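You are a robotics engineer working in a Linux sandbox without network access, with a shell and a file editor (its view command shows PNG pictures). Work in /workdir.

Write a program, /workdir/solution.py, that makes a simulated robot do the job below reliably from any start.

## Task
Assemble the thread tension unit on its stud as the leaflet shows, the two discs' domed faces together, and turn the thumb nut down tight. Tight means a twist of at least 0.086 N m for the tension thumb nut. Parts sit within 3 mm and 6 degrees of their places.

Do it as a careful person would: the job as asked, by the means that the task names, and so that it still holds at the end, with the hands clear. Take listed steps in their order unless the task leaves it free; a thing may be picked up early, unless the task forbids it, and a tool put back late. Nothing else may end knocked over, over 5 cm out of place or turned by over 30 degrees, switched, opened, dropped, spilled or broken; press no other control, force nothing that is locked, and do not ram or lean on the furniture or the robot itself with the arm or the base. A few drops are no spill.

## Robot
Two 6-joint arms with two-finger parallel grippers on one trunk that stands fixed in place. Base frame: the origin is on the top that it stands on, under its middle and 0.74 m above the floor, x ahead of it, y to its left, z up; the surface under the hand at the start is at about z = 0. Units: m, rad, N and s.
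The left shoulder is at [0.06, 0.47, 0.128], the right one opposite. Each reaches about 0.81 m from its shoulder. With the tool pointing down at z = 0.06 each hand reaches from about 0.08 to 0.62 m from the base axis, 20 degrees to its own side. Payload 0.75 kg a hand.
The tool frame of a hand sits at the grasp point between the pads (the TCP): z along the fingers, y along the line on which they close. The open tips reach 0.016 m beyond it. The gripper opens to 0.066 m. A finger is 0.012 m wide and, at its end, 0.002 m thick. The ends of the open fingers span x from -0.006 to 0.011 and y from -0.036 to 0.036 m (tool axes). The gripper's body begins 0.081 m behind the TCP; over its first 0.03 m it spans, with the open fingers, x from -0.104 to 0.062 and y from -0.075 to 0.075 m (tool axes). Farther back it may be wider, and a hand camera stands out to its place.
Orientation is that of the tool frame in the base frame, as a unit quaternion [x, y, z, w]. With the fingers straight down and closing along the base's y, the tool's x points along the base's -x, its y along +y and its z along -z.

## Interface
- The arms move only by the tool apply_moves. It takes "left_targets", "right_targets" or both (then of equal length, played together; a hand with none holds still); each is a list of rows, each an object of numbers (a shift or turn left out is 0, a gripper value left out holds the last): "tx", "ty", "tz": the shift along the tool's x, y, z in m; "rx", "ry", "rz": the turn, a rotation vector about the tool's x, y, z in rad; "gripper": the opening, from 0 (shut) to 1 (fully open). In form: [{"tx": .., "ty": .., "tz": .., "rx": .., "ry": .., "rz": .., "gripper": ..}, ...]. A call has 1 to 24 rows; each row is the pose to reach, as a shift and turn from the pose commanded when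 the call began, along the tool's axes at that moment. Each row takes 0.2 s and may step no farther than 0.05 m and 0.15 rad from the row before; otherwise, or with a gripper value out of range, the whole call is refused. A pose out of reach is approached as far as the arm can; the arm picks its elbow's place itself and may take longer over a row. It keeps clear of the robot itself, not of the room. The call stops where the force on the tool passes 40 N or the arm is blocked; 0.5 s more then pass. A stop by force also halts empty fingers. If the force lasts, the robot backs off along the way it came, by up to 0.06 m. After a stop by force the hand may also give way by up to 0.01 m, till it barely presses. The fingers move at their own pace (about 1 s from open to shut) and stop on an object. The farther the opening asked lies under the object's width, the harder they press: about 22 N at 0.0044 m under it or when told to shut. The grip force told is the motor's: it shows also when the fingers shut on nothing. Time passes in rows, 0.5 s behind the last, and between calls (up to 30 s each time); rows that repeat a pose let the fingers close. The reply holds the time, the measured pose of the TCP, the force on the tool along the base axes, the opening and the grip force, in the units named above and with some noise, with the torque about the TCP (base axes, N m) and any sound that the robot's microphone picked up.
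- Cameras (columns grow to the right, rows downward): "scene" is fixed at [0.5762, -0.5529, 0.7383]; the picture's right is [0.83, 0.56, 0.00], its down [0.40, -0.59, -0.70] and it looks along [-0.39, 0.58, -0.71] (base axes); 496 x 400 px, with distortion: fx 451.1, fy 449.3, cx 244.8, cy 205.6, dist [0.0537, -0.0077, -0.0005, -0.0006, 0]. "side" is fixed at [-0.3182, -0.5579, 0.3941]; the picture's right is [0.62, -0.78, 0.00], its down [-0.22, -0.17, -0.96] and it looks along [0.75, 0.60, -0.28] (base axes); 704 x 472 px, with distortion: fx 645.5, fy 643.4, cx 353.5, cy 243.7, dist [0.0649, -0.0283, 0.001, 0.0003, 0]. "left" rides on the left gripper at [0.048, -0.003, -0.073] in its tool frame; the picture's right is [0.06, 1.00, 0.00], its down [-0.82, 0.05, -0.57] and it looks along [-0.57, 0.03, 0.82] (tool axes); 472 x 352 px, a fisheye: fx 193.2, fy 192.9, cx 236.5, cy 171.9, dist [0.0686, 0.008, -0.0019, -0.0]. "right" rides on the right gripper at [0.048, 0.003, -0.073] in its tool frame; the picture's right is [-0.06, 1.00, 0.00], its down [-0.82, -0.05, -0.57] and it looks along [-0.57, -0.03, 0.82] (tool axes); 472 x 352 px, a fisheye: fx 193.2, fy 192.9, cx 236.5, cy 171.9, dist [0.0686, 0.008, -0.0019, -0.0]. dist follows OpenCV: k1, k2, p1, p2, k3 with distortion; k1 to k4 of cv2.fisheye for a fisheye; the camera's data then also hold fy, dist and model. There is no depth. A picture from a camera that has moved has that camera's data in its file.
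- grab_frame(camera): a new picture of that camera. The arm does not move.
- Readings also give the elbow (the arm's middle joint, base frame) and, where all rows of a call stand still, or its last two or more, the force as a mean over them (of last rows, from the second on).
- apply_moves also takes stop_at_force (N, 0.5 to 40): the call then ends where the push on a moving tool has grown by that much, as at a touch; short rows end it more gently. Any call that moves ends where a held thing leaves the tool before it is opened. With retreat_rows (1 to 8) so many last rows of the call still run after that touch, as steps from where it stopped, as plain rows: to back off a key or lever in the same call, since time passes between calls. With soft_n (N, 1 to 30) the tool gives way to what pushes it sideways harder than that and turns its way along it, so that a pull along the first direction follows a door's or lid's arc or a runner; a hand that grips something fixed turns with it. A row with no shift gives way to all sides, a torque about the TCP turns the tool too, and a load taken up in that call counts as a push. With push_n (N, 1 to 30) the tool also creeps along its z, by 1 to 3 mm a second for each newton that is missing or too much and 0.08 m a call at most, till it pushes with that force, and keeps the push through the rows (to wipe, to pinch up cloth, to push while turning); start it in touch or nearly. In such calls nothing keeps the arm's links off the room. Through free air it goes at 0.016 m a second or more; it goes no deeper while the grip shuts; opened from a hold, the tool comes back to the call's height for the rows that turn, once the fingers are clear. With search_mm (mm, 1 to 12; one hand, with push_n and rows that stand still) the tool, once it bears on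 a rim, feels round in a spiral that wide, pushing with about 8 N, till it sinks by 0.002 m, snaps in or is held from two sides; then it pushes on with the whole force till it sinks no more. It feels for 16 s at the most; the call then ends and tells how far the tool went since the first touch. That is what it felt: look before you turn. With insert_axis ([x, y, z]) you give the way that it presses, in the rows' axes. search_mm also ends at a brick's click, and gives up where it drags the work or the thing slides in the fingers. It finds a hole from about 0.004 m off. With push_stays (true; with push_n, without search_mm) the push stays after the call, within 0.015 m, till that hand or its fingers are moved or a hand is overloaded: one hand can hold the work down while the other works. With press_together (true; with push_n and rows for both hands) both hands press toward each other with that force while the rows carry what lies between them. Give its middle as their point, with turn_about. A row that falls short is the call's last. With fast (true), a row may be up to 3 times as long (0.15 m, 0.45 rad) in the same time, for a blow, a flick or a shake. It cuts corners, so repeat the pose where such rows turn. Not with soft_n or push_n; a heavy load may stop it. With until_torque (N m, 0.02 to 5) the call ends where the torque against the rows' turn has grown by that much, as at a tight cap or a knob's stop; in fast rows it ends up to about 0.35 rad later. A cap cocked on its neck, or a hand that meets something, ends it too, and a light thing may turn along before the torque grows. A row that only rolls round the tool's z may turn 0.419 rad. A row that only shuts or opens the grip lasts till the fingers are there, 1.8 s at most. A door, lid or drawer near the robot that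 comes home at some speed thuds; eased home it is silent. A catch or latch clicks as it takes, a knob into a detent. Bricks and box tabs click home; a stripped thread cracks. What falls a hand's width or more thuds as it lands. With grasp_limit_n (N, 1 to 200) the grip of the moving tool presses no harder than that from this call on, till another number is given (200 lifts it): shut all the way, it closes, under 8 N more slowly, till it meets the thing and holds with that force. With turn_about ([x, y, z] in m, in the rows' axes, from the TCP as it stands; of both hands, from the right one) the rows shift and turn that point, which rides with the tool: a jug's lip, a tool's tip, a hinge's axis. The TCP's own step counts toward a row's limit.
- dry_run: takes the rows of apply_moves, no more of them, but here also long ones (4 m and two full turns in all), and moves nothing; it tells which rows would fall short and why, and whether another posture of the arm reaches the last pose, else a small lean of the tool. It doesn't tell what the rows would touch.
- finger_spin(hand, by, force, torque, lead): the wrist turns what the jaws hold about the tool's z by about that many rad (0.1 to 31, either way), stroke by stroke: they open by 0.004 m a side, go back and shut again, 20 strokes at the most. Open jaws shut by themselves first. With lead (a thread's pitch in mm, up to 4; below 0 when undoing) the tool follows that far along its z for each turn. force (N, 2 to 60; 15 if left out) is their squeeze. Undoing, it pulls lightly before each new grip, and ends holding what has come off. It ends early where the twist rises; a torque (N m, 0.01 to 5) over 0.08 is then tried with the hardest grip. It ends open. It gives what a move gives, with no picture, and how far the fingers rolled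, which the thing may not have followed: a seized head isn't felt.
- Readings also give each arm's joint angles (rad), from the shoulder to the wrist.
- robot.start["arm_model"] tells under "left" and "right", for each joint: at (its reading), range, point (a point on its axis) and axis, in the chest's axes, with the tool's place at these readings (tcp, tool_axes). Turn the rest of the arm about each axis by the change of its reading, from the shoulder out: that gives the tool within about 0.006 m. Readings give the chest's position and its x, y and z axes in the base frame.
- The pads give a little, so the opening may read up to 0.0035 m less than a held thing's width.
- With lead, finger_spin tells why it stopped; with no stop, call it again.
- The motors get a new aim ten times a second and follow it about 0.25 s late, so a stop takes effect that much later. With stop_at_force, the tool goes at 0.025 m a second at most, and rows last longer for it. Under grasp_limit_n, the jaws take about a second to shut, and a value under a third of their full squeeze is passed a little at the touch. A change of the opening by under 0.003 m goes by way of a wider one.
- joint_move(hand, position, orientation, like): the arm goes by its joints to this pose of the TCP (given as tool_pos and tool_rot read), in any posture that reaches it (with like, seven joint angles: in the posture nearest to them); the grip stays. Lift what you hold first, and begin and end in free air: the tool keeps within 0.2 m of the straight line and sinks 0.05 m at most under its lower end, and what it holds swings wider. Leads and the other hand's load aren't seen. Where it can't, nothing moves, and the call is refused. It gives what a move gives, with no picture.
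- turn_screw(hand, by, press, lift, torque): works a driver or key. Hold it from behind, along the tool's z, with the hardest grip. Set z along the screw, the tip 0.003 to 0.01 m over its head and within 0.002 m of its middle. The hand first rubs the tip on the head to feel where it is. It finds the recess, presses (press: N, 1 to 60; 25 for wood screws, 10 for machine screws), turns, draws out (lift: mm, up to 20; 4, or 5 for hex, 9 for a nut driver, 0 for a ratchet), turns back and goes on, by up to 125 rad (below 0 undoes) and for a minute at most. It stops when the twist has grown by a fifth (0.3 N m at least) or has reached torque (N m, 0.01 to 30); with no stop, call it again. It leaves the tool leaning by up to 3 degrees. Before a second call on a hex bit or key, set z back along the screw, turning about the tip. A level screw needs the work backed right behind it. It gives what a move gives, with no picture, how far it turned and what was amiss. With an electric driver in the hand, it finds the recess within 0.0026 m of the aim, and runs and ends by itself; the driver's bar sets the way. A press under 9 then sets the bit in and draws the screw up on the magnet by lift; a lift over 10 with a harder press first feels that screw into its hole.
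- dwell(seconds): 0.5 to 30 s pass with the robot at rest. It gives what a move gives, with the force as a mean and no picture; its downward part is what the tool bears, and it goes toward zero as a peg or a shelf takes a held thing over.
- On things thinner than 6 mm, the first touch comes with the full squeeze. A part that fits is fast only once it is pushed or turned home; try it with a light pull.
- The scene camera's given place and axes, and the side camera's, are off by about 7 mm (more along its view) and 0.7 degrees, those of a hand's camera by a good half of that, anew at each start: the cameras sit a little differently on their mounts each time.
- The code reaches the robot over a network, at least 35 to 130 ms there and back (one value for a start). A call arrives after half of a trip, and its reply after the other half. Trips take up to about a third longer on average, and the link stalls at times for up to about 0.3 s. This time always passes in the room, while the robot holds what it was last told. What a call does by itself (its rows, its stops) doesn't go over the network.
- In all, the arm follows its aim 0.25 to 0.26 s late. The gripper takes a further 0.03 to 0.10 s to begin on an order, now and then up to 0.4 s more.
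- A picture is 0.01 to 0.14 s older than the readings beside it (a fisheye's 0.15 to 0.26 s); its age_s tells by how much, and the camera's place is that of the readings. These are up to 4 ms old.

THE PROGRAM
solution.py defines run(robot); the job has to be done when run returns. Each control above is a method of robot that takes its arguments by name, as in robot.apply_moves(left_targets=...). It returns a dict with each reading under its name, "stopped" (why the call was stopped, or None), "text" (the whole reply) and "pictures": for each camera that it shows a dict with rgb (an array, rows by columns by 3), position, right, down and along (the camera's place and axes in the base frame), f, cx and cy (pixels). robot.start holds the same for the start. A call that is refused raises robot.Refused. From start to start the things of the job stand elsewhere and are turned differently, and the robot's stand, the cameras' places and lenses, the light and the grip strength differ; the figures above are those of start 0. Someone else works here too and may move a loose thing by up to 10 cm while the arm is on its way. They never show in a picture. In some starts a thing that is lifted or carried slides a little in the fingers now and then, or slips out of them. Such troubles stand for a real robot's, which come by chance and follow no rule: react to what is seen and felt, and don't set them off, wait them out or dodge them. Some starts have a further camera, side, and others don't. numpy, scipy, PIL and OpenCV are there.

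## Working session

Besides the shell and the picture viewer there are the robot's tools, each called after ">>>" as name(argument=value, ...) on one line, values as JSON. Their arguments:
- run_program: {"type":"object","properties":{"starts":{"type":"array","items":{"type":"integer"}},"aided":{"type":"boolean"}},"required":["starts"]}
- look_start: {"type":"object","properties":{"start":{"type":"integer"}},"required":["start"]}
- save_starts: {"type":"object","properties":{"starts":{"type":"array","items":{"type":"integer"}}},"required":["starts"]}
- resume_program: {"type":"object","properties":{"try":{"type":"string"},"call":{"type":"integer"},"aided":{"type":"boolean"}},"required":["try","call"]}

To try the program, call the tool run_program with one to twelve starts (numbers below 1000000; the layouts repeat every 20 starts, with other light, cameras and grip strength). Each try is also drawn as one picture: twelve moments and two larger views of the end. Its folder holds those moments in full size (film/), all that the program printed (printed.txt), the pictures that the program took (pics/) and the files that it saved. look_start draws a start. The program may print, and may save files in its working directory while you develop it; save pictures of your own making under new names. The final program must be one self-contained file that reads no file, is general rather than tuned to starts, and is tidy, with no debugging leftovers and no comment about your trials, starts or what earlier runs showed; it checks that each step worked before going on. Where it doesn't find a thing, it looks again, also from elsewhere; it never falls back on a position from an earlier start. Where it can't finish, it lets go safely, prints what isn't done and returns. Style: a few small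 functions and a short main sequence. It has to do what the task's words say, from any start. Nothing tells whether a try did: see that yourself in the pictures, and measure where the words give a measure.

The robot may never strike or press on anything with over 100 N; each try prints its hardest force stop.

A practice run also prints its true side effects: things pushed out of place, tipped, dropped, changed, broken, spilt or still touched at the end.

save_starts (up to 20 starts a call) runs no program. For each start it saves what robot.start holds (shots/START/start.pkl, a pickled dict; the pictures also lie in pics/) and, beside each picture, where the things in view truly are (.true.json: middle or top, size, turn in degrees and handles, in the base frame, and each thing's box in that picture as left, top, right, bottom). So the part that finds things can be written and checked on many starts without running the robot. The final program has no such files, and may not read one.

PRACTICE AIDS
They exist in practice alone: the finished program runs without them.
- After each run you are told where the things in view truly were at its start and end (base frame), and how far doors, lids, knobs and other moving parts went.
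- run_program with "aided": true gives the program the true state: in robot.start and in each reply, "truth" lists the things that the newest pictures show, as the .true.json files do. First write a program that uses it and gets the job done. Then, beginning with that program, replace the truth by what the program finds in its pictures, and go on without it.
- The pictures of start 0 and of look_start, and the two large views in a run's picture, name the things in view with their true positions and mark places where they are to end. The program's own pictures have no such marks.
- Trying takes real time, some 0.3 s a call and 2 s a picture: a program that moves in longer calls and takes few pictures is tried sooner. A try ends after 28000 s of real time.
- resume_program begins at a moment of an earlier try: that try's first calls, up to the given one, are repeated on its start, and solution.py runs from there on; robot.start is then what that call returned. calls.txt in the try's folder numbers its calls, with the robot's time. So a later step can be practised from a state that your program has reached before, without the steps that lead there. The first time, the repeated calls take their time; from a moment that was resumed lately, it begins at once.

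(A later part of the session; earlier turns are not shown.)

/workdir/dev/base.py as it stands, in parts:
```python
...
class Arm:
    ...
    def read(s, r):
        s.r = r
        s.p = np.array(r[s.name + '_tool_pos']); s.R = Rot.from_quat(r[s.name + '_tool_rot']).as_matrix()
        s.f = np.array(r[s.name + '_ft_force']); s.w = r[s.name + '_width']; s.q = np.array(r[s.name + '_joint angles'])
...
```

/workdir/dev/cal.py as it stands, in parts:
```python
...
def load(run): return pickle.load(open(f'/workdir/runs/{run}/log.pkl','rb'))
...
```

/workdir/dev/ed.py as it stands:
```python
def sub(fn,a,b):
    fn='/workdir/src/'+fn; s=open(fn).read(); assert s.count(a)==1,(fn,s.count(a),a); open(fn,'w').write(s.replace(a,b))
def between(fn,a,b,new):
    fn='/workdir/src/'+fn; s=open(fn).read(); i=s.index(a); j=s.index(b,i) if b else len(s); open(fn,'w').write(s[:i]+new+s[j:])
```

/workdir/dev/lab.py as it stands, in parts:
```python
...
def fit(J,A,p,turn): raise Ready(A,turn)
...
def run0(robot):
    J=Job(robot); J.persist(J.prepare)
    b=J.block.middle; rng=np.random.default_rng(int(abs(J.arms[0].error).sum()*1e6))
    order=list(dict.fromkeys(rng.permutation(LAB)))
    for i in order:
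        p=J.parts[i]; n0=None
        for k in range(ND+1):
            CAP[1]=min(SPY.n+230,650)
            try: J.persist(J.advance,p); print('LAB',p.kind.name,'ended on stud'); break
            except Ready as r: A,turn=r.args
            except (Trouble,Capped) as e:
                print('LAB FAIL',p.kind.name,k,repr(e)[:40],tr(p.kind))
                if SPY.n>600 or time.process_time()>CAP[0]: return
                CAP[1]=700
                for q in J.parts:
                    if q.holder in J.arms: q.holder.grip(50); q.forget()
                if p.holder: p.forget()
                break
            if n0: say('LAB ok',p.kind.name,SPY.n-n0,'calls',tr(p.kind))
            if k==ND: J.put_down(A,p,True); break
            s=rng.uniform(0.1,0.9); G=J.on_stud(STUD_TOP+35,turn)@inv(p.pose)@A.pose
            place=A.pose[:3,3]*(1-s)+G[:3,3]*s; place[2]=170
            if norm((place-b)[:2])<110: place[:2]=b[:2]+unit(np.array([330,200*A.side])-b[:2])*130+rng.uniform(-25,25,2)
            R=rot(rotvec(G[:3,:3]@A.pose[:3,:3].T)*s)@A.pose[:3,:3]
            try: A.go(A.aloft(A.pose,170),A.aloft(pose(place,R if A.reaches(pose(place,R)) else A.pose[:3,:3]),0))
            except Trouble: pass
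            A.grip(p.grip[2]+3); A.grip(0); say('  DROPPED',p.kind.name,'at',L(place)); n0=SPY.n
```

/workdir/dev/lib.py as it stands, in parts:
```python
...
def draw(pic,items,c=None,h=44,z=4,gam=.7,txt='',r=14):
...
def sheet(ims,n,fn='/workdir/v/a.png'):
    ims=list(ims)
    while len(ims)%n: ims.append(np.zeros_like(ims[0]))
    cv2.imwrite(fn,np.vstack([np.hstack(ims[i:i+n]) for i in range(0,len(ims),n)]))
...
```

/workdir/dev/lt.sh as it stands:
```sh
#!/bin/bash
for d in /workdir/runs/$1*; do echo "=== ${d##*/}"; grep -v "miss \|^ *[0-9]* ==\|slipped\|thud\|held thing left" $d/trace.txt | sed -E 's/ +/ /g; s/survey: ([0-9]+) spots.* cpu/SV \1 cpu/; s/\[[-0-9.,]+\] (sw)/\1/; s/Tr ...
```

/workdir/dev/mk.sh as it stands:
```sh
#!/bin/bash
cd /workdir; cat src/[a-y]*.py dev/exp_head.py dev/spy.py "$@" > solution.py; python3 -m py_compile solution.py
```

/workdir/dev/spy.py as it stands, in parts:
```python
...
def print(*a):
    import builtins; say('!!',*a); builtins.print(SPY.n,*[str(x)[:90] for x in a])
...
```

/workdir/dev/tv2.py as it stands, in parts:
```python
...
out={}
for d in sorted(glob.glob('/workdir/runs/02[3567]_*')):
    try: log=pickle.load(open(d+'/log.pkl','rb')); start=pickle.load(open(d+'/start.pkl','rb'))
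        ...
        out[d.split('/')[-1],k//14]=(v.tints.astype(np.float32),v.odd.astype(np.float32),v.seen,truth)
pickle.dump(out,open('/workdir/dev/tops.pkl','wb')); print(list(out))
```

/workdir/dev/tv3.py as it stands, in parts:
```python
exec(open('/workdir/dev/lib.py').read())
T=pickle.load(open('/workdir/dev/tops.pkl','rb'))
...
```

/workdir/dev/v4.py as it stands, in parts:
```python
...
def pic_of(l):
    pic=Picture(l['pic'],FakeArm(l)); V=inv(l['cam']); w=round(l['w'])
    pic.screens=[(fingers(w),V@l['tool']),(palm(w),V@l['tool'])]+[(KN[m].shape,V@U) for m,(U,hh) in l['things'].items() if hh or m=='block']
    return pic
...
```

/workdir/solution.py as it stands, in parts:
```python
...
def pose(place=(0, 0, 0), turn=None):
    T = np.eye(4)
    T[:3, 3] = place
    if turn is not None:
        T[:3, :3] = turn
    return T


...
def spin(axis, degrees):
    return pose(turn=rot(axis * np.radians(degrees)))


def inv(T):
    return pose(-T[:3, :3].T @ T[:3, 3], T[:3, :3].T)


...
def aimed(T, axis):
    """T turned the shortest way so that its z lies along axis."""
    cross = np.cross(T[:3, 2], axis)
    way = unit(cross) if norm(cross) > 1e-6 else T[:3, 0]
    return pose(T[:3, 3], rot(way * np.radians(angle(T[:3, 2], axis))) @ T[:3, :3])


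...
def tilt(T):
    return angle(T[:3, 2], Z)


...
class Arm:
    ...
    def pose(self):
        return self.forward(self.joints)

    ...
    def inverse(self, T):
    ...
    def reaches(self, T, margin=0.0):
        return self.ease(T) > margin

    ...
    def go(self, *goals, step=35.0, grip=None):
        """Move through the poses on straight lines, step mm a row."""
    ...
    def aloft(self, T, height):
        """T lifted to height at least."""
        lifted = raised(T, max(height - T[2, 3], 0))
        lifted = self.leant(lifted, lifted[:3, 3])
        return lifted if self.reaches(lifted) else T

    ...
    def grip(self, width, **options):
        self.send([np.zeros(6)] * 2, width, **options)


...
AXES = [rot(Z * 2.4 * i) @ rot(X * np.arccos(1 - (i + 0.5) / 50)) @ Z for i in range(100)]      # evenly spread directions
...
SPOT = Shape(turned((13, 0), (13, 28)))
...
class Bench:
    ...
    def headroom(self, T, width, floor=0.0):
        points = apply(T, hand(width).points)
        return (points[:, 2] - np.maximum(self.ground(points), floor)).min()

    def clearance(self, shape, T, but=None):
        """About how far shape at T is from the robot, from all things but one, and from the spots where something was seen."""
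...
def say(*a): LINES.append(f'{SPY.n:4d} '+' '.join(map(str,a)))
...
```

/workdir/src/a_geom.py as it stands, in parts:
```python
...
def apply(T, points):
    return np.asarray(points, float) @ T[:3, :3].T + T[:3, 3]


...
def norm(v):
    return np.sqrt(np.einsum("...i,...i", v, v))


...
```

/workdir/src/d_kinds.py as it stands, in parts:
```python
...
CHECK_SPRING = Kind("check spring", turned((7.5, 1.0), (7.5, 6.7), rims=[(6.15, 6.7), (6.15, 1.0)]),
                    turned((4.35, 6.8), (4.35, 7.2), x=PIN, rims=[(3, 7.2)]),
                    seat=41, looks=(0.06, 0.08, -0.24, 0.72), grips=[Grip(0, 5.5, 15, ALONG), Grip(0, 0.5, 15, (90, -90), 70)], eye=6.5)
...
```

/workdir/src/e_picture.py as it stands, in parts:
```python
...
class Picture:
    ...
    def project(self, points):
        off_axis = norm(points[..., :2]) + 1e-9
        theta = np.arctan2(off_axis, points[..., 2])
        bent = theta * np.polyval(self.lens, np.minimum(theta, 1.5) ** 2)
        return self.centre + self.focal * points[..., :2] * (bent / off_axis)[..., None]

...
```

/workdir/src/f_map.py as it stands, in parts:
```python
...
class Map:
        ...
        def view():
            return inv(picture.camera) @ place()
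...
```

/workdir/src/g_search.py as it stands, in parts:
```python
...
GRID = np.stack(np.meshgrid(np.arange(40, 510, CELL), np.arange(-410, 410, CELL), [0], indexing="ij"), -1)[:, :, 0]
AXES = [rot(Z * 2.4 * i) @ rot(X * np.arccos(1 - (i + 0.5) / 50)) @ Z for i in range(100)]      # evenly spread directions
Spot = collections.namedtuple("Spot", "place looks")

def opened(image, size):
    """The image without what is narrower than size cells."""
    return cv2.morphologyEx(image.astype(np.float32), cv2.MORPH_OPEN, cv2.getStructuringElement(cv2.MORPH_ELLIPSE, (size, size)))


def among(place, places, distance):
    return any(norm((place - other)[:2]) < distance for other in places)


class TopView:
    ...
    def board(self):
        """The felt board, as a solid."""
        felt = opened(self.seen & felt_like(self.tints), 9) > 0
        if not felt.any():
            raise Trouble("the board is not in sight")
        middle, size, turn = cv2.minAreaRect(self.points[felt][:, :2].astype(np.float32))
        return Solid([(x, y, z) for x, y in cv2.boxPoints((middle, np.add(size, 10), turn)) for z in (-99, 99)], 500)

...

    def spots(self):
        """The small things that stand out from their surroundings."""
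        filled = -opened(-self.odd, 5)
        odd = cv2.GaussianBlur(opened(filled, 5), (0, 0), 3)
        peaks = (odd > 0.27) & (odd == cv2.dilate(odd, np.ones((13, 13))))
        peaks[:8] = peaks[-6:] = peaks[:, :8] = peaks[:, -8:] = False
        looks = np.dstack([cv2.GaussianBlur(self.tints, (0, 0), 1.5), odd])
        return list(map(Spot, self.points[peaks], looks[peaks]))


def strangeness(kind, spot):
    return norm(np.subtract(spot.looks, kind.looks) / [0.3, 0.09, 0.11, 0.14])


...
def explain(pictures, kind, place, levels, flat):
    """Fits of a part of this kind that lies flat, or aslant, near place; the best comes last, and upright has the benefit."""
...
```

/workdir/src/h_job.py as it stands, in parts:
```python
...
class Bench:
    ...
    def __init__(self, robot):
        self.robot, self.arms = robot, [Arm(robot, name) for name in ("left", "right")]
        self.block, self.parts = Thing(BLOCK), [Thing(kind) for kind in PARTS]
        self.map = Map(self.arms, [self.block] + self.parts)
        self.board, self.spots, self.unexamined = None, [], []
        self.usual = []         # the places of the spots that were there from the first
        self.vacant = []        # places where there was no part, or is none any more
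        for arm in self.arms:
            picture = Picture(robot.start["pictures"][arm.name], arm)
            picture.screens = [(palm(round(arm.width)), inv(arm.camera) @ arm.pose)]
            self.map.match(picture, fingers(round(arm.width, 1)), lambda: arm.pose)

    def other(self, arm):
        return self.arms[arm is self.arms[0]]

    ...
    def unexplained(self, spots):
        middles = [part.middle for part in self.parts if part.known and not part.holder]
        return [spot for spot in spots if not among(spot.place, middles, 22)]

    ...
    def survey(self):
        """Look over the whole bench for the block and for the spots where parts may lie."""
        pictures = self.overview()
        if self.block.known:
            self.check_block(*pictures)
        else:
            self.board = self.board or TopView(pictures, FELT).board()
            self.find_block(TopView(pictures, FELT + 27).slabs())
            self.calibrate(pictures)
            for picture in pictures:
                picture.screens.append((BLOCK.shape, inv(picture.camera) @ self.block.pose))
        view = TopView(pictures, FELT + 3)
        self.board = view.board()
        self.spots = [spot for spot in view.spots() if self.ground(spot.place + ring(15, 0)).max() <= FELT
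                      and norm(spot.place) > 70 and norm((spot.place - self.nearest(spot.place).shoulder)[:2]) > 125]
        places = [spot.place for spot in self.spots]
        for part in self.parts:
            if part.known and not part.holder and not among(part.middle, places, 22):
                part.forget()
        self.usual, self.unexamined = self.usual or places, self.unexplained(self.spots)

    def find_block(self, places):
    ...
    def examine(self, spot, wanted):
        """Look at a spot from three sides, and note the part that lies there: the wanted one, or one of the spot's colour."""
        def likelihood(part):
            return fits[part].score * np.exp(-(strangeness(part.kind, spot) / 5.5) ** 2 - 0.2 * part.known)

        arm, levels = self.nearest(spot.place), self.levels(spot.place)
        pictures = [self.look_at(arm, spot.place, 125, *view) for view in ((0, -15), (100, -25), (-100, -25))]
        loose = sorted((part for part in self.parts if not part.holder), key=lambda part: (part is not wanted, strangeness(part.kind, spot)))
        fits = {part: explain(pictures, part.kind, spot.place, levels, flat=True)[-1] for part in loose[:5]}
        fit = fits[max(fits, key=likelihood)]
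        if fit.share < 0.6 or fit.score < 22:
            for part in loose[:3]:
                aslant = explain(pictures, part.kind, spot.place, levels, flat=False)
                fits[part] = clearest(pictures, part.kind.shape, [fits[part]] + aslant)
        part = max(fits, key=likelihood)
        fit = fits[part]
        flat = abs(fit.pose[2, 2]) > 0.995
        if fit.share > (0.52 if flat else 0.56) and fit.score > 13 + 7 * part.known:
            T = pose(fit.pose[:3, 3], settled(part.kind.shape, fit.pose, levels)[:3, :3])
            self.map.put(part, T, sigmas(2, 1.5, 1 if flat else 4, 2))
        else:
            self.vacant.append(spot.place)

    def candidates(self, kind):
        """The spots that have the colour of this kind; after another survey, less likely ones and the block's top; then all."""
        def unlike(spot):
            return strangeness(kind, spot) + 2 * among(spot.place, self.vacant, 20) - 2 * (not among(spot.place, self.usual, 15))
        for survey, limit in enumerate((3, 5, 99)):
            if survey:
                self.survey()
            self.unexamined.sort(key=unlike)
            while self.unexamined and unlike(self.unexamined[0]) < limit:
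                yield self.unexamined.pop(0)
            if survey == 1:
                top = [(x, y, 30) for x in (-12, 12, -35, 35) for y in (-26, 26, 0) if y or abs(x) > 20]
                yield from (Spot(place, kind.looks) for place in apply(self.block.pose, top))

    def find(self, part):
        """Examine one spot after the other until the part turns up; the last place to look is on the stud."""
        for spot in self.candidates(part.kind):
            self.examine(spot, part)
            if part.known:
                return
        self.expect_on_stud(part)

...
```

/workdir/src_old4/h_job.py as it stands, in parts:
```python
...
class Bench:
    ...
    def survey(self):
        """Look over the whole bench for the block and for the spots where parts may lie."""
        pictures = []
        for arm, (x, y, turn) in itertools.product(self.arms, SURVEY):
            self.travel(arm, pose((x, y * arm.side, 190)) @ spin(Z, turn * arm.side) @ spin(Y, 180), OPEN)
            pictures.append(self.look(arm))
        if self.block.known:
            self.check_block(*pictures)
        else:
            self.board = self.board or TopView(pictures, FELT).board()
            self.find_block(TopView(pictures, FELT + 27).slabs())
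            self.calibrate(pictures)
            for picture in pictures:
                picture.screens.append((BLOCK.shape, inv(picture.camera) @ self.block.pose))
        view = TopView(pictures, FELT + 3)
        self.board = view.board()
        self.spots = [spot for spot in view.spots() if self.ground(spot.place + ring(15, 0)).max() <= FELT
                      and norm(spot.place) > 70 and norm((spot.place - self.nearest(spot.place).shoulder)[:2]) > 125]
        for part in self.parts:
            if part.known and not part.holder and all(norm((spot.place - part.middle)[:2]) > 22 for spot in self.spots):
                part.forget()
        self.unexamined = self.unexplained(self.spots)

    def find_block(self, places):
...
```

>>> run_program(starts=[308,313,316,319], aided=true)

```text
start 308: the program ran to its end; ended at 1119 s after 385 calls; force stops 0; side effects: none; picture: runs/030_start308/film.png
truly, at the start (base frame, m): tension stud block middle [0.231, 0.036, 0.064], turned 38.0 degrees; spring barrel middle [0.364, 0.091, 0.021], turned -168.0 degrees; check spring middle [0.274, 0.205, 0.025], turned 0.0 degrees; thread guard middle [0.268, 0.314, 0.019], turned -15.0 degrees; tension disc middle [0.355, 0.14, 0.023], turned -90.0 degrees; tension disc middle [0.355, 0.22, 0.023], turned -90.0 degrees; release washer middle [0.265, -0.145, 0.023], turned -90.0 degrees; beehive spring middle [0.335, -0.041, 0.019], turned 123.0 degrees; stop washer middle [0.265, -0.3, 0.023], turned -90.0 degrees; numbered dial middle [0.355, -0.16, 0.018], turned -90.0 degrees; tension thumb nut middle [0.452, -0.03, 0.019], turned -99.0 degrees; tension unit board middle [0.35, -0.01, 0.014], turned -90.0 degrees; tension unit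 leaflet middle [0.615, 0.03, 0.133], turned -89.0 degrees; blue shorts middle [0.296, -0.545, 0.031]; grey mending basket middle [0.31, -0.544, 0.03], turned -90.0 degrees
truly, at the end (base frame, m): tension stud block middle [0.231, 0.036, 0.064], turned 38.0 degrees; spring barrel middle [0.364, 0.091, 0.021], turned -168.0 degrees; check spring middle [0.259, 0.141, 0.016], turned -131.0 degrees; thread guard middle [0.268, 0.314, 0.019], turned -15.0 degrees; tension disc middle [0.355, 0.14, 0.023], turned -90.0 degrees; tension disc middle [0.355, 0.22, 0.023], turned -90.0 degrees; release washer middle [0.265, -0.145, 0.023], turned -90.0 degrees; beehive spring middle [0.335, -0.041, 0.019], turned 123.0 degrees; stop washer middle [0.265, -0.3, 0.023], turned -90.0 degrees; numbered dial middle [0.425, -0.129, 0.018], turned -89.0 degrees; tension thumb nut middle [0.452, -0.03, 0.019], turned -99.0 degrees; tension unit board middle [0.35, -0.01, 0.014], turned -90.0 degrees; blue shorts middle [0.296, -0.545, 0.031]; grey mending basket middle [0.31, -0.544, 0.03], turned -90.0 degrees; tension unit leaflet middle [0.615, 0.03, 0.133], turned -89.0 degrees; red t-shirt middle [0.315, 0.526, 0.036]
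86 Trying again: the check spring has slipped out of the fingers.
143 Trying again: the check spring has slipped out of the fingers.
202 Trying again: the check spring has slipped out of the fingers.
335 Trying again: the check spring has slipped out of the fingers.
385 LAB FAIL check spring 4 Capped() T[259,141,16] y-131 t180

start 313: the program ran to its end; ended at 934 s after 266 calls; force stops 0; side effects: none; picture: runs/030_start313/film.png
truly, at the start (base frame, m): tension stud block middle [0.341, -0.048, 0.064], turned 100.0 degrees; spring barrel middle [0.196, -0.106, 0.021], turned 30.0 degrees; check spring middle [0.274, 0.205, 0.025], turned 0.0 degrees; thread guard middle [0.13, 0.166, 0.007], turned -36.0 degrees; tension disc middle [0.355, 0.14, 0.023], turned -90.0 degrees; tension disc middle [0.355, 0.22, 0.023], turned -90.0 degrees; release washer middle [0.265, -0.145, 0.023], turned -90.0 degrees; beehive spring middle [0.222, -0.212, 0.019], turned 111.0 degrees; stop washer middle [0.265, -0.3, 0.023], turned -90.0 degrees; numbered dial middle [0.355, -0.16, 0.018], turned -90.0 degrees; tension thumb nut middle [0.256, -0.004, 0.019], turned 50.0 degrees; tension unit board middle [0.35, -0.01, 0.014], turned -90.0 degrees; tension unit leaflet middle [0.605, -0.01, 0.133], turned -90.0 degrees; blue shorts middle [0.296, -0.545, 0.031]; red t-shirt middle [0.315, 0.525, 0.036]; grey mending basket middle [0.31, -0.544, 0.03], turned -90.0 degrees
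truly, at the end (base frame, m): tension stud block middle [0.341, -0.048, 0.064], turned 100.0 degrees; spring barrel middle [0.196, -0.106, 0.021], turned 30.0 degrees; check spring middle [0.287, -0.138, 0.016], turned 116.0 degrees; thread guard middle [0.13, 0.166, 0.007], turned -36.0 degrees; tension disc middle [0.355, 0.14, 0.023], turned -90.0 degrees; tension disc middle [0.355, 0.22, 0.023], turned -90.0 degrees; release washer middle [0.265, -0.145, 0.023], turned -90.0 degrees; beehive spring middle [0.222, -0.212, 0.019], turned 111.0 degrees; stop washer middle [0.265, -0.3, 0.023], turned -90.0 degrees; numbered dial middle [0.355, -0.16, 0.018], turned -90.0 degrees; tension thumb nut middle [0.256, -0.004, 0.019], turned 50.0 degrees; tension unit board middle [0.35, -0.01, 0.014], turned -90.0 degrees; red t-shirt middle [0.315, 0.525, 0.036]; cream mending basket middle [0.31, 0.524, 0.03], turned -90.0 degrees; tension unit leaflet middle [0.605, -0.01, 0.133], turned -90.0 degrees; folded red t-shirt middle [0.065, 0.7, 0.031], turned -89.0 degrees
107 Trying again: the check spring has slipped out of the fingers.
266 LAB FAIL check spring 1 Capped() T[287,-138,16] y116 t0

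start 316: the program ran to its end; ended at 853 s after 255 calls; force stops 0; side effects: none; picture: runs/030_start316/film.png
truly, at the start (base frame, m): tension stud block middle [0.199, -0.023, 0.064], turned 175.0 degrees; spring barrel middle [0.363, 0.028, 0.021], turned -52.0 degrees; check spring middle [0.274, 0.205, 0.025], turned 0.0 degrees; thread guard middle [0.223, 0.258, 0.019], turned 111.0 degrees; tension disc middle [0.355, 0.14, 0.023], turned -90.0 degrees; tension disc middle [0.355, 0.22, 0.023], turned -90.0 degrees; release washer middle [0.265, -0.145, 0.023], turned -90.0 degrees; beehive spring middle [0.206, 0.078, 0.019], turned -113.0 degrees; stop washer middle [0.265, -0.3, 0.023], turned -90.0 degrees; numbered dial middle [0.355, -0.16, 0.018], turned -90.0 degrees; tension thumb nut middle [0.454, 0.08, 0.019], turned 39.0 degrees; tension unit board middle [0.35, -0.01, 0.014], turned -90.0 degrees; tension unit leaflet middle [0.608, -0.021, 0.133], turned -89.0 degrees; blue shorts middle [0.296, -0.545, 0.031]; grey mending basket middle [0.31, -0.544, 0.03], turned -90.0 degrees; red t-shirt middle [0.315, 0.525, 0.036]
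truly, at the end (base frame, m): tension stud block middle [0.199, -0.023, 0.064], turned 175.0 degrees; spring barrel middle [0.363, 0.028, 0.021], turned -52.0 degrees; check spring middle [0.233, 0.103, 0.016], turned 157.0 degrees; thread guard middle [0.223, 0.258, 0.019], turned 111.0 degrees; tension disc middle [0.355, 0.14, 0.023], turned -90.0 degrees; tension disc middle [0.355, 0.22, 0.023], turned -90.0 degrees; release washer middle [0.265, -0.145, 0.023], turned -90.0 degrees; beehive spring middle [0.206, 0.078, 0.019], turned -113.0 degrees; stop washer middle [0.265, -0.3, 0.023], turned -90.0 degrees; numbered dial middle [0.311, -0.196, 0.018], turned -95.0 degrees; tension thumb nut middle [0.454, 0.08, 0.019], turned 39.0 degrees; tension unit board middle [0.35, -0.01, 0.014], turned -90.0 degrees; blue shorts middle [0.296, -0.545, 0.031]; grey mending basket middle [0.31, -0.544, 0.03], turned -90.0 degrees; red t-shirt middle [0.315, 0.525, 0.036]; cream mending basket middle [0.31, 0.524, 0.03], turned -90.0 degrees
86 Trying again: the check spring has slipped out of the fingers.
142 Trying again: the check spring has slipped out of the fingers.
255 LAB FAIL check spring 2 Capped() T[233,103,16] y157 t0

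start 319: the program ran to its end; ended at 918 s after 273 calls; force stops 0; side effects: none; picture: runs/030_start319/film.png
truly, at the start (base frame, m): tension stud block middle [0.246, 0.059, 0.064], turned 130.0 degrees; spring barrel middle [0.449, -0.081, 0.021], turned 16.0 degrees; check spring middle [0.274, 0.205, 0.025], turned 0.0 degrees; thread guard middle [0.255, 0.16, 0.019], turned -162.0 degrees; tension disc middle [0.355, 0.14, 0.023], turned -90.0 degrees; tension disc middle [0.355, 0.22, 0.023], turned -90.0 degrees; release washer middle [0.265, -0.145, 0.023], turned -90.0 degrees; beehive spring middle [0.348, -0.108, 0.019], turned 156.0 degrees; stop washer middle [0.265, -0.3, 0.023], turned -90.0 degrees; numbered dial middle [0.355, -0.16, 0.018], turned -90.0 degrees; tension thumb nut middle [0.306, -0.324, 0.019], turned -177.0 degrees; tension unit board middle [0.35, -0.01, 0.014], turned -90.0 degrees; tension unit leaflet middle [0.612, -0.027, 0.133], turned -91.0 degrees; blue shorts middle [0.296, -0.545, 0.031]; grey mending basket middle [0.31, -0.544, 0.03], turned -90.0 degrees
truly, at the end (base frame, m): tension stud block middle [0.246, 0.059, 0.064], turned 130.0 degrees; spring barrel middle [0.449, -0.081, 0.021], turned 16.0 degrees; check spring middle [0.293, 0.23, 0.016], turned 102.0 degrees; thread guard middle [0.255, 0.16, 0.019], turned -162.0 degrees; tension disc middle [0.355, 0.14, 0.023], turned -90.0 degrees; tension disc middle [0.355, 0.22, 0.023], turned -90.0 degrees; release washer middle [0.265, -0.145, 0.023], turned -90.0 degrees; beehive spring middle [0.348, -0.108, 0.019], turned 156.0 degrees; stop washer middle [0.265, -0.3, 0.023], turned -90.0 degrees; numbered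 dial middle [0.355, -0.16, 0.018], turned -90.0 degrees; tension thumb nut middle [0.306, -0.324, 0.019], turned -177.0 degrees; red t-shirt middle [0.315, 0.526, 0.036]; cream mending basket middle [0.31, 0.524, 0.03], turned -90.0 degrees; blue shorts middle [0.296, -0.545, 0.031]; grey mending basket middle [0.31, -0.544, 0.03], turned -90.0 degrees; tension unit board middle [0.35, -0.01, 0.014], turned -90.0 degrees
85 Trying again: the check spring has slipped out of the fingers.
139 Trying again: the check spring has slipped out of the fingers.
273 LAB FAIL check spring 2 Capped() T[293,230,16] y102 t0
```

```bash
cd /workdir; dev/lt.sh 030 "exam.*\(disc\|dial\|barrel\|guard\|washer\|nut\) \[" 26
```

```text
=== 030_start308
 60 SV 13 cpu 21
 70 #27 exam [260,202] check spring [268,201,26] t0 T[274,205,25] y0 t0 | check 30 0.64; upper -8 0.33;
 73 pick left x0 lean 0 turn 180 tool t0 > #30 w14.7
 81 #31 bring sw0 s69 w14.7 at t0 T[274,204,50] y0 t0
 84 DROPPED check spring at [280,148,170]
 116 SV 14 cpu 42
 126 #49 exam [282,148] check spring [290,152,17] t0 T[296,156,16] y29 t0 | check 38 0.70; stop 6 0.48;
 128 pick left x0 lean 0 turn -150 tool t0 > #52 w14.7
 138 #53 bring sw1 s69 w14.7 at t1 T[298,154,39] y30 t1
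 138 OK 54
 141 DROPPED check spring at [279,120,170]
 172 SV 13 cpu 56
 182 #71 exam [280,124] check spring [288,128,17] t0 T[295,132,16] y30 t0 | check 38 0.70; stop 8 0.49;
 185 pick left x0 lean 10 turn 180 tool t10 > #74 w14.5
 197 #75 bring sw-11 s60 w14.7 at t1 T[296,132,39] y30 t2
 197 OK 56
 200 DROPPED check spring at [307,159,170]
 232 SV 13 cpu 71
 252 #96 exam [260,276] | stop / 2 0.41; check 1 0.41;
 263 #99 exam [254,-230] | stop / -4 0.36; stop -10 0.29;
 285 #105 exam [344,-164] | lower/ -15 0.19; upper -19 0.23;
 306 #111 exam [260,202] | check/ -3 0.39; check -3 0.37;
 316 #114 exam [308,160] check spring [316,164,17] t0 T[323,168,16] y31 t0 | check 36 0.69; stop 6 0.47;
 319 pick left x0 lean 0 turn -180 tool t0 > #117 w15.2
 330 #118 bring sw0 s64 w15.2 at t1 T[323,167,39] y31 t0
 330 OK 130
=== 030_start313
 58 SV 12 cpu 22
 67 #27 exam [264,204] check spring [274,201,26] t0 T[274,205,25] y0 t0 | check 27 0.61; lower -13 0.29;
 70 pick left x0 lean 0 turn 180 tool t0 > #30 w14.4
 80 #31 bring sw0 s61 w14.4 at t1 T[274,204,50] y0 t0
 85 put down [304,46,12] y-0 t0
 89 pick right x0 lean 0 turn 180 tool t1 > #34 w14.7
 101 #35 bring sw1 s67 w14.6 at t2 T[313,48,36] y0 t1
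 105 DROPPED check spring at [340,-156,170]
 138 SV 12 cpu 47
 148 #53 exam [264,278] | check -2 0.39; stop -3 0.36;
 169 #59 exam [268,-226] | stop -4 0.36; stop / -4 0.35;
 222 #74 exam [264,204] | check/ -5 0.35; check -9 0.32;
 254 #83 exam [370,-55] | check 1 0.24; threa 1 0.46;
 266 #86 exam [319,-64] | lower/ 1 0.48; check/ -3 0.38;
 266 !! LAB FAIL check spring 1 Capped() T[287,-138,16] y116 t0
 266 end cpu 421 real 1202
=== 030_start316
 60 SV 14 cpu 22
 69 #27 exam [266,206] check spring [273,206,27] t0 T[274,205,25] y0 t0 | check 26 0.61; upper -7 0.34;
 72 pick left x0 lean 0 turn 180 tool t0 > #30 w14.7
 81 #31 bring sw-0 s67 w14.7 at t1 T[275,204,50] y0 t0
 84 DROPPED check spring at [236,110,170]
 115 SV 15 cpu 43
 125 #49 exam [236,110] check spring [238,120,18] t0 T[239,119,16] y74 t0 | check 19 0.55; check/ 19 0.55;
 127 pick left x0 lean 0 turn -180 tool t0 > #52 w14.6
 137 #53 bring sw0 s65 w14.6 at t0 T[241,118,39] y73 t1
 137 OK 53
 140 DROPPED check spring at [244,99,170]
 171 SV 15 cpu 69
 181 #71 exam [266,282] | check -4 0.37; check/ -5 0.35;
 202 #77 exam [266,-222] | stop / -4 0.37; stop -4 0.35;
 212 #80 exam [354,-156] | lower/ -27 0.09; check/ -27 0.04;
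 234 #86 exam [192,-74] | check/ 4 0.48; stop / 2 0.48;
 245 #89 exam [240,100] | check/ 14 0.51; check 9 0.47;
 255 #92 exam [264,206] | check/ -7 0.34; relea -7 0.32;
 255 !! LAB FAIL check spring 2 Capped() T[233,103,16] y157 t0
 255 end cpu 427 real 1194
=== 030_start319
 59 SV 13 cpu 21
 69 #27 exam [262,206] check spring [269,205,26] t0 T[274,205,25] y0 t0 | check 32 0.64; lower -9 0.32;
 72 pick left x0 lean 0 turn -180 tool t0 > #30 w14.3
 80 #31 bring sw0 s66 w14.2 at t0 T[275,205,49] y0 t0
 83 DROPPED check spring at [304,172,170]
 114 SV 13 cpu 43
 124 #49 exam [304,174] check spring [306,184,17] t0 T[311,184,16] y82 t0 | check 42 0.72; stop 3 0.43;
 126 pick left x0 lean 0 turn -180 tool t0 > #52 w14.7
 134 #53 bring sw0 s66 w14.7 at t1 T[312,184,41] y82 t0
 134 OK 51
 137 DROPPED check spring at [314,153,170]
 168 SV 13 cpu 58
 178 #71 exam [316,158] | check/ -5 0.33; beehi/ -13 0.22;
 198 #77 exam [262,280] | check 4 0.43; stop -4 0.36;
 219 #83 exam [258,-224] | stop / -2 0.38; stop -3 0.36;
 262 #95 exam [262,206] | check/ 5 0.45; check 1 0.41;
 273 !! LAB FAIL check spring 2 Capped() T[293,230,16] y102 t0
 273 end cpu 384 real 1181
```

```bash
cd /workdir; sed -i "s#'/workdir/runs/02\[3567\]_\*'#'/workdir/runs/0[23][90]_*'#; s#tops.pkl#tops2.pkl#; s#14\*4#14*5#" dev/tv2.py; time python3 dev/tv2.py >/dev/null; cat > dev/tv5.py <<'EOF'
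exec(open('/workdir/dev/lib.py').read())
T=pickle.load(open('/workdir/dev/tops2.pkl','rb'))
def peaks(odd,thr):
    odd = cv2.GaussianBlur(opened(-opened(-odd,5),5), (0, 0), 3)
    p = (odd > thr) & (odd == cv2.dilate(odd, np.ones((13, 13))))
    p[:8] = p[-6:] = p[:, :8] = p[:, -8:] = False
    return GRID[p],odd[p]
for key,(tints,odd,seen,truth) in T.items():
    if not key[1]: first=odd; t0=truth; continue
    moved={k:np.array(t['centre'])*1000 for k,t in truth.items() if k in t0 and norm(np.subtract(t['centre'],t0[k]['centre']))>.01}
    P,V=peaks(np.clip(odd-cv2.dilate(first,np.ones((5,5))),0,1),.2); ok=(np.abs(P[:,1])<375)&(P[:,0]<500)&(norm(P)>70); P,V=P[ok],V[ok]
    o=[];used=set()
    for k,c in moved.items():
        d=norm((P-c)[:,:2]) if len(P) else np.array([99]); j=d.argmin()
        o.append(f'{k[:5]}:{d[j]:.0f}/{V[j]:.2f}' if d[j]<20 else f'{k[:5]}:MISS z{c[2]:.0f}'); d[j]<20 and used.add(j)
    print(key[0][9:],key[1],*o,'false',*[f'{P[j,0]:.0f},{P[j,1]:.0f}:{V[j]:.2f}' for j in range(len(P)) if j not in used])
EOF
python3 dev/tv5.py
```

```text
300 1 numbe:MISS z47 false
300 2 numbe:4/0.99 false
300 3 numbe:1/0.99 thumb:1/0.90 false
300 4 numbe:1/0.99 thumb:4/0.93 false
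302 1 relea:9/0.87 false 236,366:0.23 342,148:0.21
302 2 relea:10/0.88 false 236,366:0.24
304 1 beehi:4/0.72 false
304 2 beehi:MISS z48 false
304 3 sprin:MISS z50 beehi:1/0.68 false
304 4 sprin:11/0.78 beehi:7/0.78 false
307 1 threa:5/0.98 false
307 2 threa:MISS z47 false
307 3 threa:8/0.98 false
307 4 threa:8/0.98 beehi:3/0.46 false
309 1 check:13/0.60 false
309 2 check:13/0.60 false
309 3 check:13/0.60 false
309 4 check:13/0.58 false
312 1 check:10/0.55 false 270,-300:0.26 358,-242:0.22
312 2 check:11/0.58 false 270,-300:0.26 358,-240:0.23
312 3 check:11/0.61 false 270,-300:0.25 358,-240:0.23
312 4 check:11/0.59 false 270,-302:0.22
308 1 check:16/0.62 false 496,-2:0.33
308 2 check:17/0.56 false 496,0:0.34
308 3 check:18/0.46 false
308 4 check:3/0.39 numbe:12/0.99 false 496,-2:0.34
313 1 check:9/0.60 false
316 1 check:8/0.63 false
316 2 check:8/0.58 false
319 1 check:12/0.62 false
319 2 check:9/0.60 false
real	1m13.615s
user	1m11.393s
sys	0m2.107s
```

```bash
cd /workdir; cat > /tmp/e9.py <<'EOF'
exec(open('/workdir/dev/ed.py').read())
sub('g_search.py','''Spot = collections.namedtuple("Spot", "place looks")''','''Spot = collections.namedtuple("Spot", "place looks new")''')
between('g_search.py','    def spots(self):','def strangeness','''    def spots(self, earlier):
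        """The small things that stand out from their surroundings; those that the earlier view lacks are new."""
        new = self.peaks(np.maximum(self.odd - cv2.dilate(earlier.odd, np.ones((5, 5))), 0), True)
        return new + [spot for spot in self.peaks(self.odd, False) if not among(spot.place, [other.place for other in new], 12)]

    def peaks(self, odd, new):
        filled = -opened(-odd, 5)
        odd = cv2.GaussianBlur(opened(filled, 5), (0, 0), 3)
        peaks = (odd > 0.27) & (odd == cv2.dilate(odd, np.ones((13, 13))))
        peaks[:8] = peaks[-6:] = peaks[:, :8] = peaks[:, -8:] = False
        looks = np.dstack([cv2.GaussianBlur(self.tints, (0, 0), 1.5), odd])
        return [Spot(*pair, new) for pair in zip(self.points[peaks], looks[peaks])]


''')
sub('h_job.py','''        self.usual = []         # the places of the spots that were there from the first
''','')
sub('h_job.py','''        self.board, self.spots, self.unexamined = None, [], []
''','''        self.board, self.first_view, self.spots, self.unexamined = None, None, [], []
''')
sub('h_job.py','''        self.board = view.board()
        self.spots = [spot for spot in view.spots() if''','''        self.board, self.first_view = view.board(), self.first_view or view
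        self.spots = [spot for spot in view.spots(self.first_view) if''')
sub('h_job.py','''        self.usual, self.unexamined = self.usual or places, self.unexplained(self.spots)
''','''        self.unexamined = self.unexplained(self.spots)
''')
sub('h_job.py','among(spot.place, middles, 22)]','among(spot.place, middles, 15 if spot.new else 22)]')
sub('h_job.py','if fit.share > (0.52 if flat else 0.56) and fit.score > 13 + 7 * part.known:','if fit.share > (0.5 if flat or spot.new else 0.56) and fit.score > 13 + 7 * part.known:')
between('h_job.py','    def candidates(self, kind):','    def find(self','''    def candidates(self, kind):
        """The spots that have the colour of this kind; after each further survey less likely ones too, and once the block's top."""
        def unlike(spot):
            return strangeness(kind, spot) + (-3 if spot.new else 2 * among(spot.place, self.vacant, 20))
        for survey, limit in enumerate((3, 3, 5, 99)):
            if survey:
                self.survey()
            self.unexamined.sort(key=unlike)
            while self.unexamined and unlike(self.unexamined[0]) < limit:
                yield self.unexamined.pop(0)
            if survey == 2:
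                top = [(x, y, 30) for x in (-12, 12, -35, 35) for y in (-26, 26, 0) if y or abs(x) > 20]
                yield from (Spot(place, kind.looks, False) for place in apply(self.block.pose, top))

''')
EOF
python3 /tmp/e9.py; (cat dev/lab.py; echo "LAB=[1];ND=5") > /tmp/lab.py; dev/mk.sh /tmp/lab.py; python3 -m pyflakes src/*.py 2>/dev/null | grep -v undefined | head
```

```text
(no output)
```

```bash
cd /workdir; python3 - <<'EOF'
s=open('dev/lab.py').read()
s=s.replace("            try: A.go(A.aloft(A.pose,170)","""            place=min((np.array([x,y*A.side,190.]) for x in range(230,400,20) for y in range(-40,140,20)),key=lambda q:-min(J.clearance(SPOT,pose(q*[1,1,0]+[0,0,12])),45)+rng.uniform(0,15)-min(norm((q-b)[:2]),130))
            Ts=[T for T in (aimed(pose(place),ax)@spin(Z,u) for ax in AXES for u in range(0,360,30)) if T[1,2]*A.side<0 and A.reaches(T,.15) and J.headroom(T,30)>75]
            R=max(Ts,key=lambda T:-(T@inv(A.pose)@p.pose)[2,2]-abs(A.inverse(T)[5])/20)[:3,:3]
            try: A.go(A.aloft(A.pose,200),A.aloft(pose(place+[0,0,30],A.pose[:3,:3]),0)); A.go(pose(place,R))
            except Trouble: pass
            say('  tilt',round(tilt(p.pose)))
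            if 0: A.go(A.aloft(A.pose,170)""").replace("A.pose[:3,:3]),0))\n            except Trouble: pass\n            A.grip(p","A.pose[:3,:3]),0))\n            A.grip(p")
open('dev/lab2.py','w').write(s)
EOF
(cat dev/lab2.py; echo "LAB=[1];ND=4") > /tmp/lab.py; dev/mk.sh /tmp/lab.py; tail -16 solution.py | cut -c1-150
```

```text
                break
            if n0: say('LAB ok',p.kind.name,SPY.n-n0,'calls',tr(p.kind))
            if k==ND: J.put_down(A,p,True); break
            s=rng.uniform(0.1,0.9); G=J.on_stud(STUD_TOP+35,turn)@inv(p.pose)@A.pose
            place=A.pose[:3,3]*(1-s)+G[:3,3]*s; place[2]=170
            if norm((place-b)[:2])<110: place[:2]=b[:2]+unit(np.array([330,200*A.side])-b[:2])*130+rng.uniform(-25,25,2)
            R=rot(rotvec(G[:3,:3]@A.pose[:3,:3].T)*s)@A.pose[:3,:3]
            place=min((np.array([x,y*A.side,190.]) for x in range(230,400,20) for y in range(-40,140,20)),key=lambda q:-min(J.clearance(SPOT,pose(q*[1
            Ts=[T for T in (aimed(pose(place),ax)@spin(Z,u) for ax in AXES for u in range(0,360,30)) if T[1,2]*A.side<0 and A.reaches(T,.15) and J.hea
            R=max(Ts,key=lambda T:-(T@inv(A.pose)@p.pose)[2,2]-abs(A.inverse(T)[5])/20)[:3,:3]
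            try: A.go(A.aloft(A.pose,200),A.aloft(pose(place+[0,0,30],A.pose[:3,:3]),0)); A.go(pose(place,R))
            except Trouble: pass
            say('  tilt',round(tilt(p.pose)))
            if 0: A.go(A.aloft(A.pose,170),A.aloft(pose(place,R if A.reaches(pose(place,R)) else A.pose[:3,:3]),0))
            A.grip(p.grip[2]+3); A.grip(0); say('  DROPPED',p.kind.name,'at',L(place)); n0=SPY.n
LAB=[1];ND=4
```

>>> run_program(starts=[311,327], aided=true)

```text
start 311: the program ran to its end; ended at 1419 s after 513 calls; force stops 0; side effects: none; picture: runs/031_start311/film.png
truly, at the start (base frame, m): tension stud block middle [0.208, -0.216, 0.064], turned 8.0 degrees; spring barrel middle [0.381, 0.307, 0.021], turned -112.0 degrees; check spring middle [0.274, 0.205, 0.025], turned 0.0 degrees; thread guard middle [0.112, 0.052, 0.007], turned -34.0 degrees; tension disc middle [0.355, 0.14, 0.023], turned -90.0 degrees; tension disc middle [0.355, 0.22, 0.023], turned -90.0 degrees; release washer middle [0.265, -0.145, 0.023], turned -90.0 degrees; beehive spring middle [0.416, -0.237, 0.019], turned -60.0 degrees; stop washer middle [0.265, -0.3, 0.023], turned -90.0 degrees; numbered dial middle [0.355, -0.16, 0.018], turned -90.0 degrees; tension thumb nut middle [0.327, 0.072, 0.019], turned 163.0 degrees; tension unit board middle [0.35, -0.01, 0.014], turned -90.0 degrees; tension unit leaflet middle [0.611, 0.013, 0.133], turned -89.0 degrees; blue shorts middle [0.296, -0.545, 0.031]; grey mending basket middle [0.31, -0.544, 0.03], turned -90.0 degrees
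truly, at the end (base frame, m): tension stud block middle [0.208, -0.216, 0.064], turned 8.0 degrees; spring barrel middle [0.381, 0.307, 0.021], turned -112.0 degrees; check spring middle [0.244, -0.054, 0.019], turned -132.0 degrees; thread guard middle [0.112, 0.052, 0.007], turned -34.0 degrees; tension disc middle [0.355, 0.14, 0.023], turned -90.0 degrees; tension disc middle [0.355, 0.22, 0.023], turned -90.0 degrees; release washer middle [0.265, -0.145, 0.023], turned -90.0 degrees; beehive spring middle [0.416, -0.237, 0.019], turned -60.0 degrees; stop washer middle [0.265, -0.3, 0.023], turned -90.0 degrees; numbered dial middle [0.355, -0.16, 0.018], turned -90.0 degrees; tension thumb nut middle [0.327, 0.072, 0.019], turned 163.0 degrees; red t-shirt middle [0.315, 0.525, 0.036]; tension unit board middle [0.35, -0.01, 0.014], turned -90.0 degrees; cream mending basket middle [0.31, 0.524, 0.03], turned -90.0 degrees; folded red t-shirt middle [0.065, 0.7, 0.031], turned -89.0 degrees; folded red t-shirt middle [0.075, 0.704, 0.01], turned -91.0 degrees
106 Trying again: the check spring has slipped out of the fingers.
213 Trying again: the check spring has slipped out of the fingers.
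301 Trying again: the check spring has slipped out of the fingers.
404 Trying again: the check spring has slipped out of the fingers.
513 LAB FAIL check spring 4 Capped() T[244,-54,19] y-132 t90

start 327: the program ran to its end; ended at 1225 s after 389 calls; force stops 0; side effects: none; picture: runs/031_start327/film.png
truly, at the start (base frame, m): tension stud block middle [0.213, -0.067, 0.064], turned -165.0 degrees; spring barrel middle [0.366, 0.094, 0.021], turned -43.0 degrees; check spring middle [0.274, 0.205, 0.025], turned 0.0 degrees; thread guard middle [0.371, 0.042, 0.019], turned -4.0 degrees; tension disc middle [0.355, 0.14, 0.023], turned -90.0 degrees; tension disc middle [0.355, 0.22, 0.023], turned -90.0 degrees; release washer middle [0.265, -0.145, 0.023], turned -90.0 degrees; beehive spring middle [0.287, -0.358, 0.019], turned -21.0 degrees; stop washer middle [0.265, -0.3, 0.023], turned -90.0 degrees; numbered dial middle [0.355, -0.16, 0.018], turned -90.0 degrees; tension thumb nut middle [0.389, -0.262, 0.019], turned -152.0 degrees; tension unit board middle [0.35, -0.01, 0.014], turned -90.0 degrees; tension unit leaflet middle [0.619, -0.02, 0.133], turned -89.0 degrees; blue shorts middle [0.296, -0.545, 0.031]; grey mending basket middle [0.31, -0.544, 0.03], turned -90.0 degrees
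truly, at the end (base frame, m): tension stud block middle [0.213, -0.067, 0.064], turned -165.0 degrees; spring barrel middle [0.366, 0.094, 0.021], turned -43.0 degrees; check spring middle [0.412, -0.074, 0.019], turned -19.0 degrees; thread guard middle [0.371, 0.042, 0.019], turned -4.0 degrees; tension disc middle [0.355, 0.14, 0.023], turned -90.0 degrees; tension disc middle [0.355, 0.22, 0.023], turned -90.0 degrees; release washer middle [0.265, -0.145, 0.023], turned -90.0 degrees; beehive spring middle [0.287, -0.358, 0.019], turned -21.0 degrees; stop washer middle [0.265, -0.3, 0.023], turned -90.0 degrees; numbered dial middle [0.355, -0.16, 0.018], turned -90.0 degrees; tension thumb nut middle [0.389, -0.262, 0.019], turned -152.0 degrees; tension unit board middle [0.35, -0.01, 0.014], turned -90.0 degrees; blue shorts middle [0.296, -0.545, 0.031]; grey mending basket middle [0.31, -0.544, 0.03], turned -90.0 degrees; red t-shirt middle [0.315, 0.526, 0.036]; cream mending basket middle [0.31, 0.524, 0.03], turned -90.0 degrees
91 Trying again: the check spring has slipped out of the fingers.
236 Trying again: the check spring has slipped out of the fingers.
389 LAB FAIL check spring 2 Capped() T[412,-74,19] y-19 t90
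```

```bash
cd /workdir; dev/lt.sh 031 "exam.*\(disc\|dial\|barrel\|guard\|washer\|nut\) \[" 56
```

```text
=== 031_start311
 59 SV 18 cpu 22
 69 #27 exam [276,196] check spring [285,194,27] t0 T[274,205,25] y0 t0 | check/ 27 0.60; check 27 0.60;
 72 pick left x0 lean 0 turn 180 tool t0 > #30 w14.6
 81 #31 bring sw0 s59 w14.6 at t0 T[275,203,50] y0 t0
 86 put down [280,-2,12] y-0 t0
 90 pick right x0 lean 0 turn 180 tool t0 > #34 w14.6
 99 #35 bring sw1 s72 w14.6 at t1 T[285,8,36] y1 t0
 102 tilt 104
 104 DROPPED check spring at [370,-60,190]
 138 SV 18 cpu 67
 147 #53 exam [384,-74] check spring [379,-66,17] t180 T[376,-59,16] y127 t180 | check 31 0.68; stop 4 0.45;
 149 pick right x0 lean 180 turn 90 tool t0 > #56 w14.7
 161 #57 bring sw-173 s69 w14.7 at t173 T[375,-59,36] y135 t180
 161 handover right
 165 #58 hand_over sw176 s68 w14.7 at t105 T[271,22,216] y-167 t102
 168 pick left x0 lean 15 turn 180 tool t107 > #61 w14.8
 185 #62 bring sw18 s63 w14.8 at t106 T[270,21,219] y-166 t107
 192 put down [280,-2,12] y0 t0
 196 pick right x0 lean 0 turn -180 tool t0 > #65 w14.4
 206 #66 bring sw1 s70 w14.4 at t1 T[284,5,36] y2 t0
 206 OK 102
 209 tilt 100
 211 DROPPED check spring at [250,40,190]
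 244 SV 18 cpu 114
 254 #84 exam [176,20] check spring [171,10,3] t180 T[164,18,4] y-131 t180 | check 13 0.52; check/ 10 0.50;
 256 pick left x0 lean 180 turn -90 tool t0 > #87 w14.6
 268 #88 bring sw175 s52 w14.6 at t175 T[165,18,27] y-131 t180
 268 handover left
 272 #89 hand_over sw177 s64 w14.6 at t98 T[289,-4,216] y97 t97
 275 pick right x0 lean 0 turn 180 tool t97 > #92 w14.6
 295 #93 bring sw-1 s62 w14.6 at t95 T[286,-4,222] y94 t97
 295 OK 84
 297 tilt 101
 299 DROPPED check spring at [390,-40,190]
 333 SV 21 cpu 179
 342 #111 exam [410,-44] check spring [402,-40,17] t180 T[398,-32,16] y159 t180 | check 25 0.62; stop 1 0.41;
 344 pick right x0 lean 180 turn 90 tool t0 > #114 w14.7
 355 #115 bring sw179 s62 w14.7 at t178 T[397,-32,35] y159 t180
 355 handover right
 358 #116 hand_over sw178 s68 w14.7 at t94 T[278,20,232] y53 t96
 361 pick left x0 lean 0 turn 180 tool t94 > #119 w14.7
 376 #120 bring sw-1 s64 w14.7 at t96 T[277,21,240] y53 t96
 383 put down [280,-2,12] y-0 t0
 387 pick right x0 lean 0 turn 180 tool t0 > #123 w14.4
 396 #124 bring sw0 s69 w14.4 at t1 T[284,6,36] y1 t1
 396 OK 97
 400 tilt 100
 402 DROPPED check spring at [290,-20,190]
 435 SV 15 cpu 216
 462 #145 exam [278,272] | check -3 0.37; stop -6 0.33;
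 503 #157 exam [190,-282] | relea/ 0 0.45; check -2 0.38;
 513 #160 exam [194,-168] | stop / 8 0.71; check/ 3 0.47;
 513 !! LAB FAIL check spring 4 Capped() T[244,-54,19] y-132 t90
 513 end cpu 401 real 1364
=== 031_start327
 58 SV 14 cpu 24
 67 #27 exam [268,202] check spring [276,203,27] t0 T[274,205,25] y0 t0 | check 31 0.65; upper -13 0.28;
 70 pick left x0 lean 0 turn 180 tool t0 > #30 w14.7
 82 #31 bring sw-0 s62 w14.7 at t0 T[276,206,51] y0 t0
 87 tilt 104
 89 DROPPED check spring at [290,60,190]
 122 SV 16 cpu 44
 132 #49 exam [284,98] | stop / 7 0.51; check/ 5 0.45;
 142 #52 exam [270,278] | check -4 0.37; stop / -4 0.37;
 182 SV 16 cpu 149
 192 #72 exam [284,98] check spring [277,104,19] t92 T[276,105,19] y155 t90 | check/ 19 0.63; stop / 9 0.53;
 195 pick right x0 lean 70 turn -90 tool t24 > #75 w14.8
 209 #76 bring sw71 s65 w14.9 at t97 T[273,102,36] y157 t97
 215 put down [304,-2,12] y30 t0
 219 pick left x0 lean 0 turn -180 tool t0 > #79 w14.9
 229 #80 bring sw1 s62 w14.9 at t1 T[316,8,38] y42 t1
 229 OK 140
 232 tilt 102
 234 DROPPED check spring at [350,-40,190]
 267 SV 15 cpu 189
 276 #98 exam [402,-70] | stop / 12 0.59; check/ 6 0.49;
 286 #101 exam [262,-224] | stop / -2 0.37; check/ -9 0.31;
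 318 #110 exam [190,-10] | relea/ 6 0.55; check 2 0.16;
 349 SV 16 cpu 292
 358 #127 exam [402,-70] | stop / 10 0.55; check/ 7 0.53;
 368 #130 exam [190,-128] | check/ 5 0.53; check 2 0.48;
 389 #136 exam [268,204] | check/ -4 0.36; relea -6 0.35;
 389 !! LAB FAIL check spring 2 Capped() T[412,-74,19] y-19 t90
 389 end cpu 416 real 1183
```

```bash
cd /workdir; cat > /tmp/t.py <<'EOF'
exec(open('/workdir/dev/v4.py').read().split("if __name__")[0])
log=pickle.load(open('/workdir/runs/031_start327/log.pkl','rb')); ims=[]
for i,pl in ((49,(284,98)),(72,(284,98)),(98,(402,-70))):
    P=[pic_of(l) for l in log[i-2:i+1]]; F=explain(P,CHECK_SPRING,np.array([*pl,15.]),[12,21],False)
    print(*[f'| {f.score:.0f} {f.share:.2f} t{tilt(f.pose):.0f}' for f in F])
    ims+=[draw(p,it,c=p.project(apply(inv(p.camera),[*pl,19])),h=44,z=3,r=10) for m in (0,1) for p in P for it in [[(CHECK_SPRING.shape,inv(p.camera)@F[-1].pose)][:m]]]
sheet(ims,6)
EOF
python3 /tmp/t.py
```

```text
| -18 0.48 t104 | -14 0.34 t137 | -5 0.38 t127 | -2 0.40 t54 | -0 0.42 t49 | 4 0.47 t130
| -14 0.42 t100 | -5 0.54 t98 | -5 0.56 t93 | -3 0.52 t93 | 2 0.42 t96 | 14 0.57 t98
| -12 0.44 t116 | -1 0.43 t92 | 0 0.47 t91 | 0 0.41 t60 | 5 0.48 t117 | 6 0.49 t61
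```

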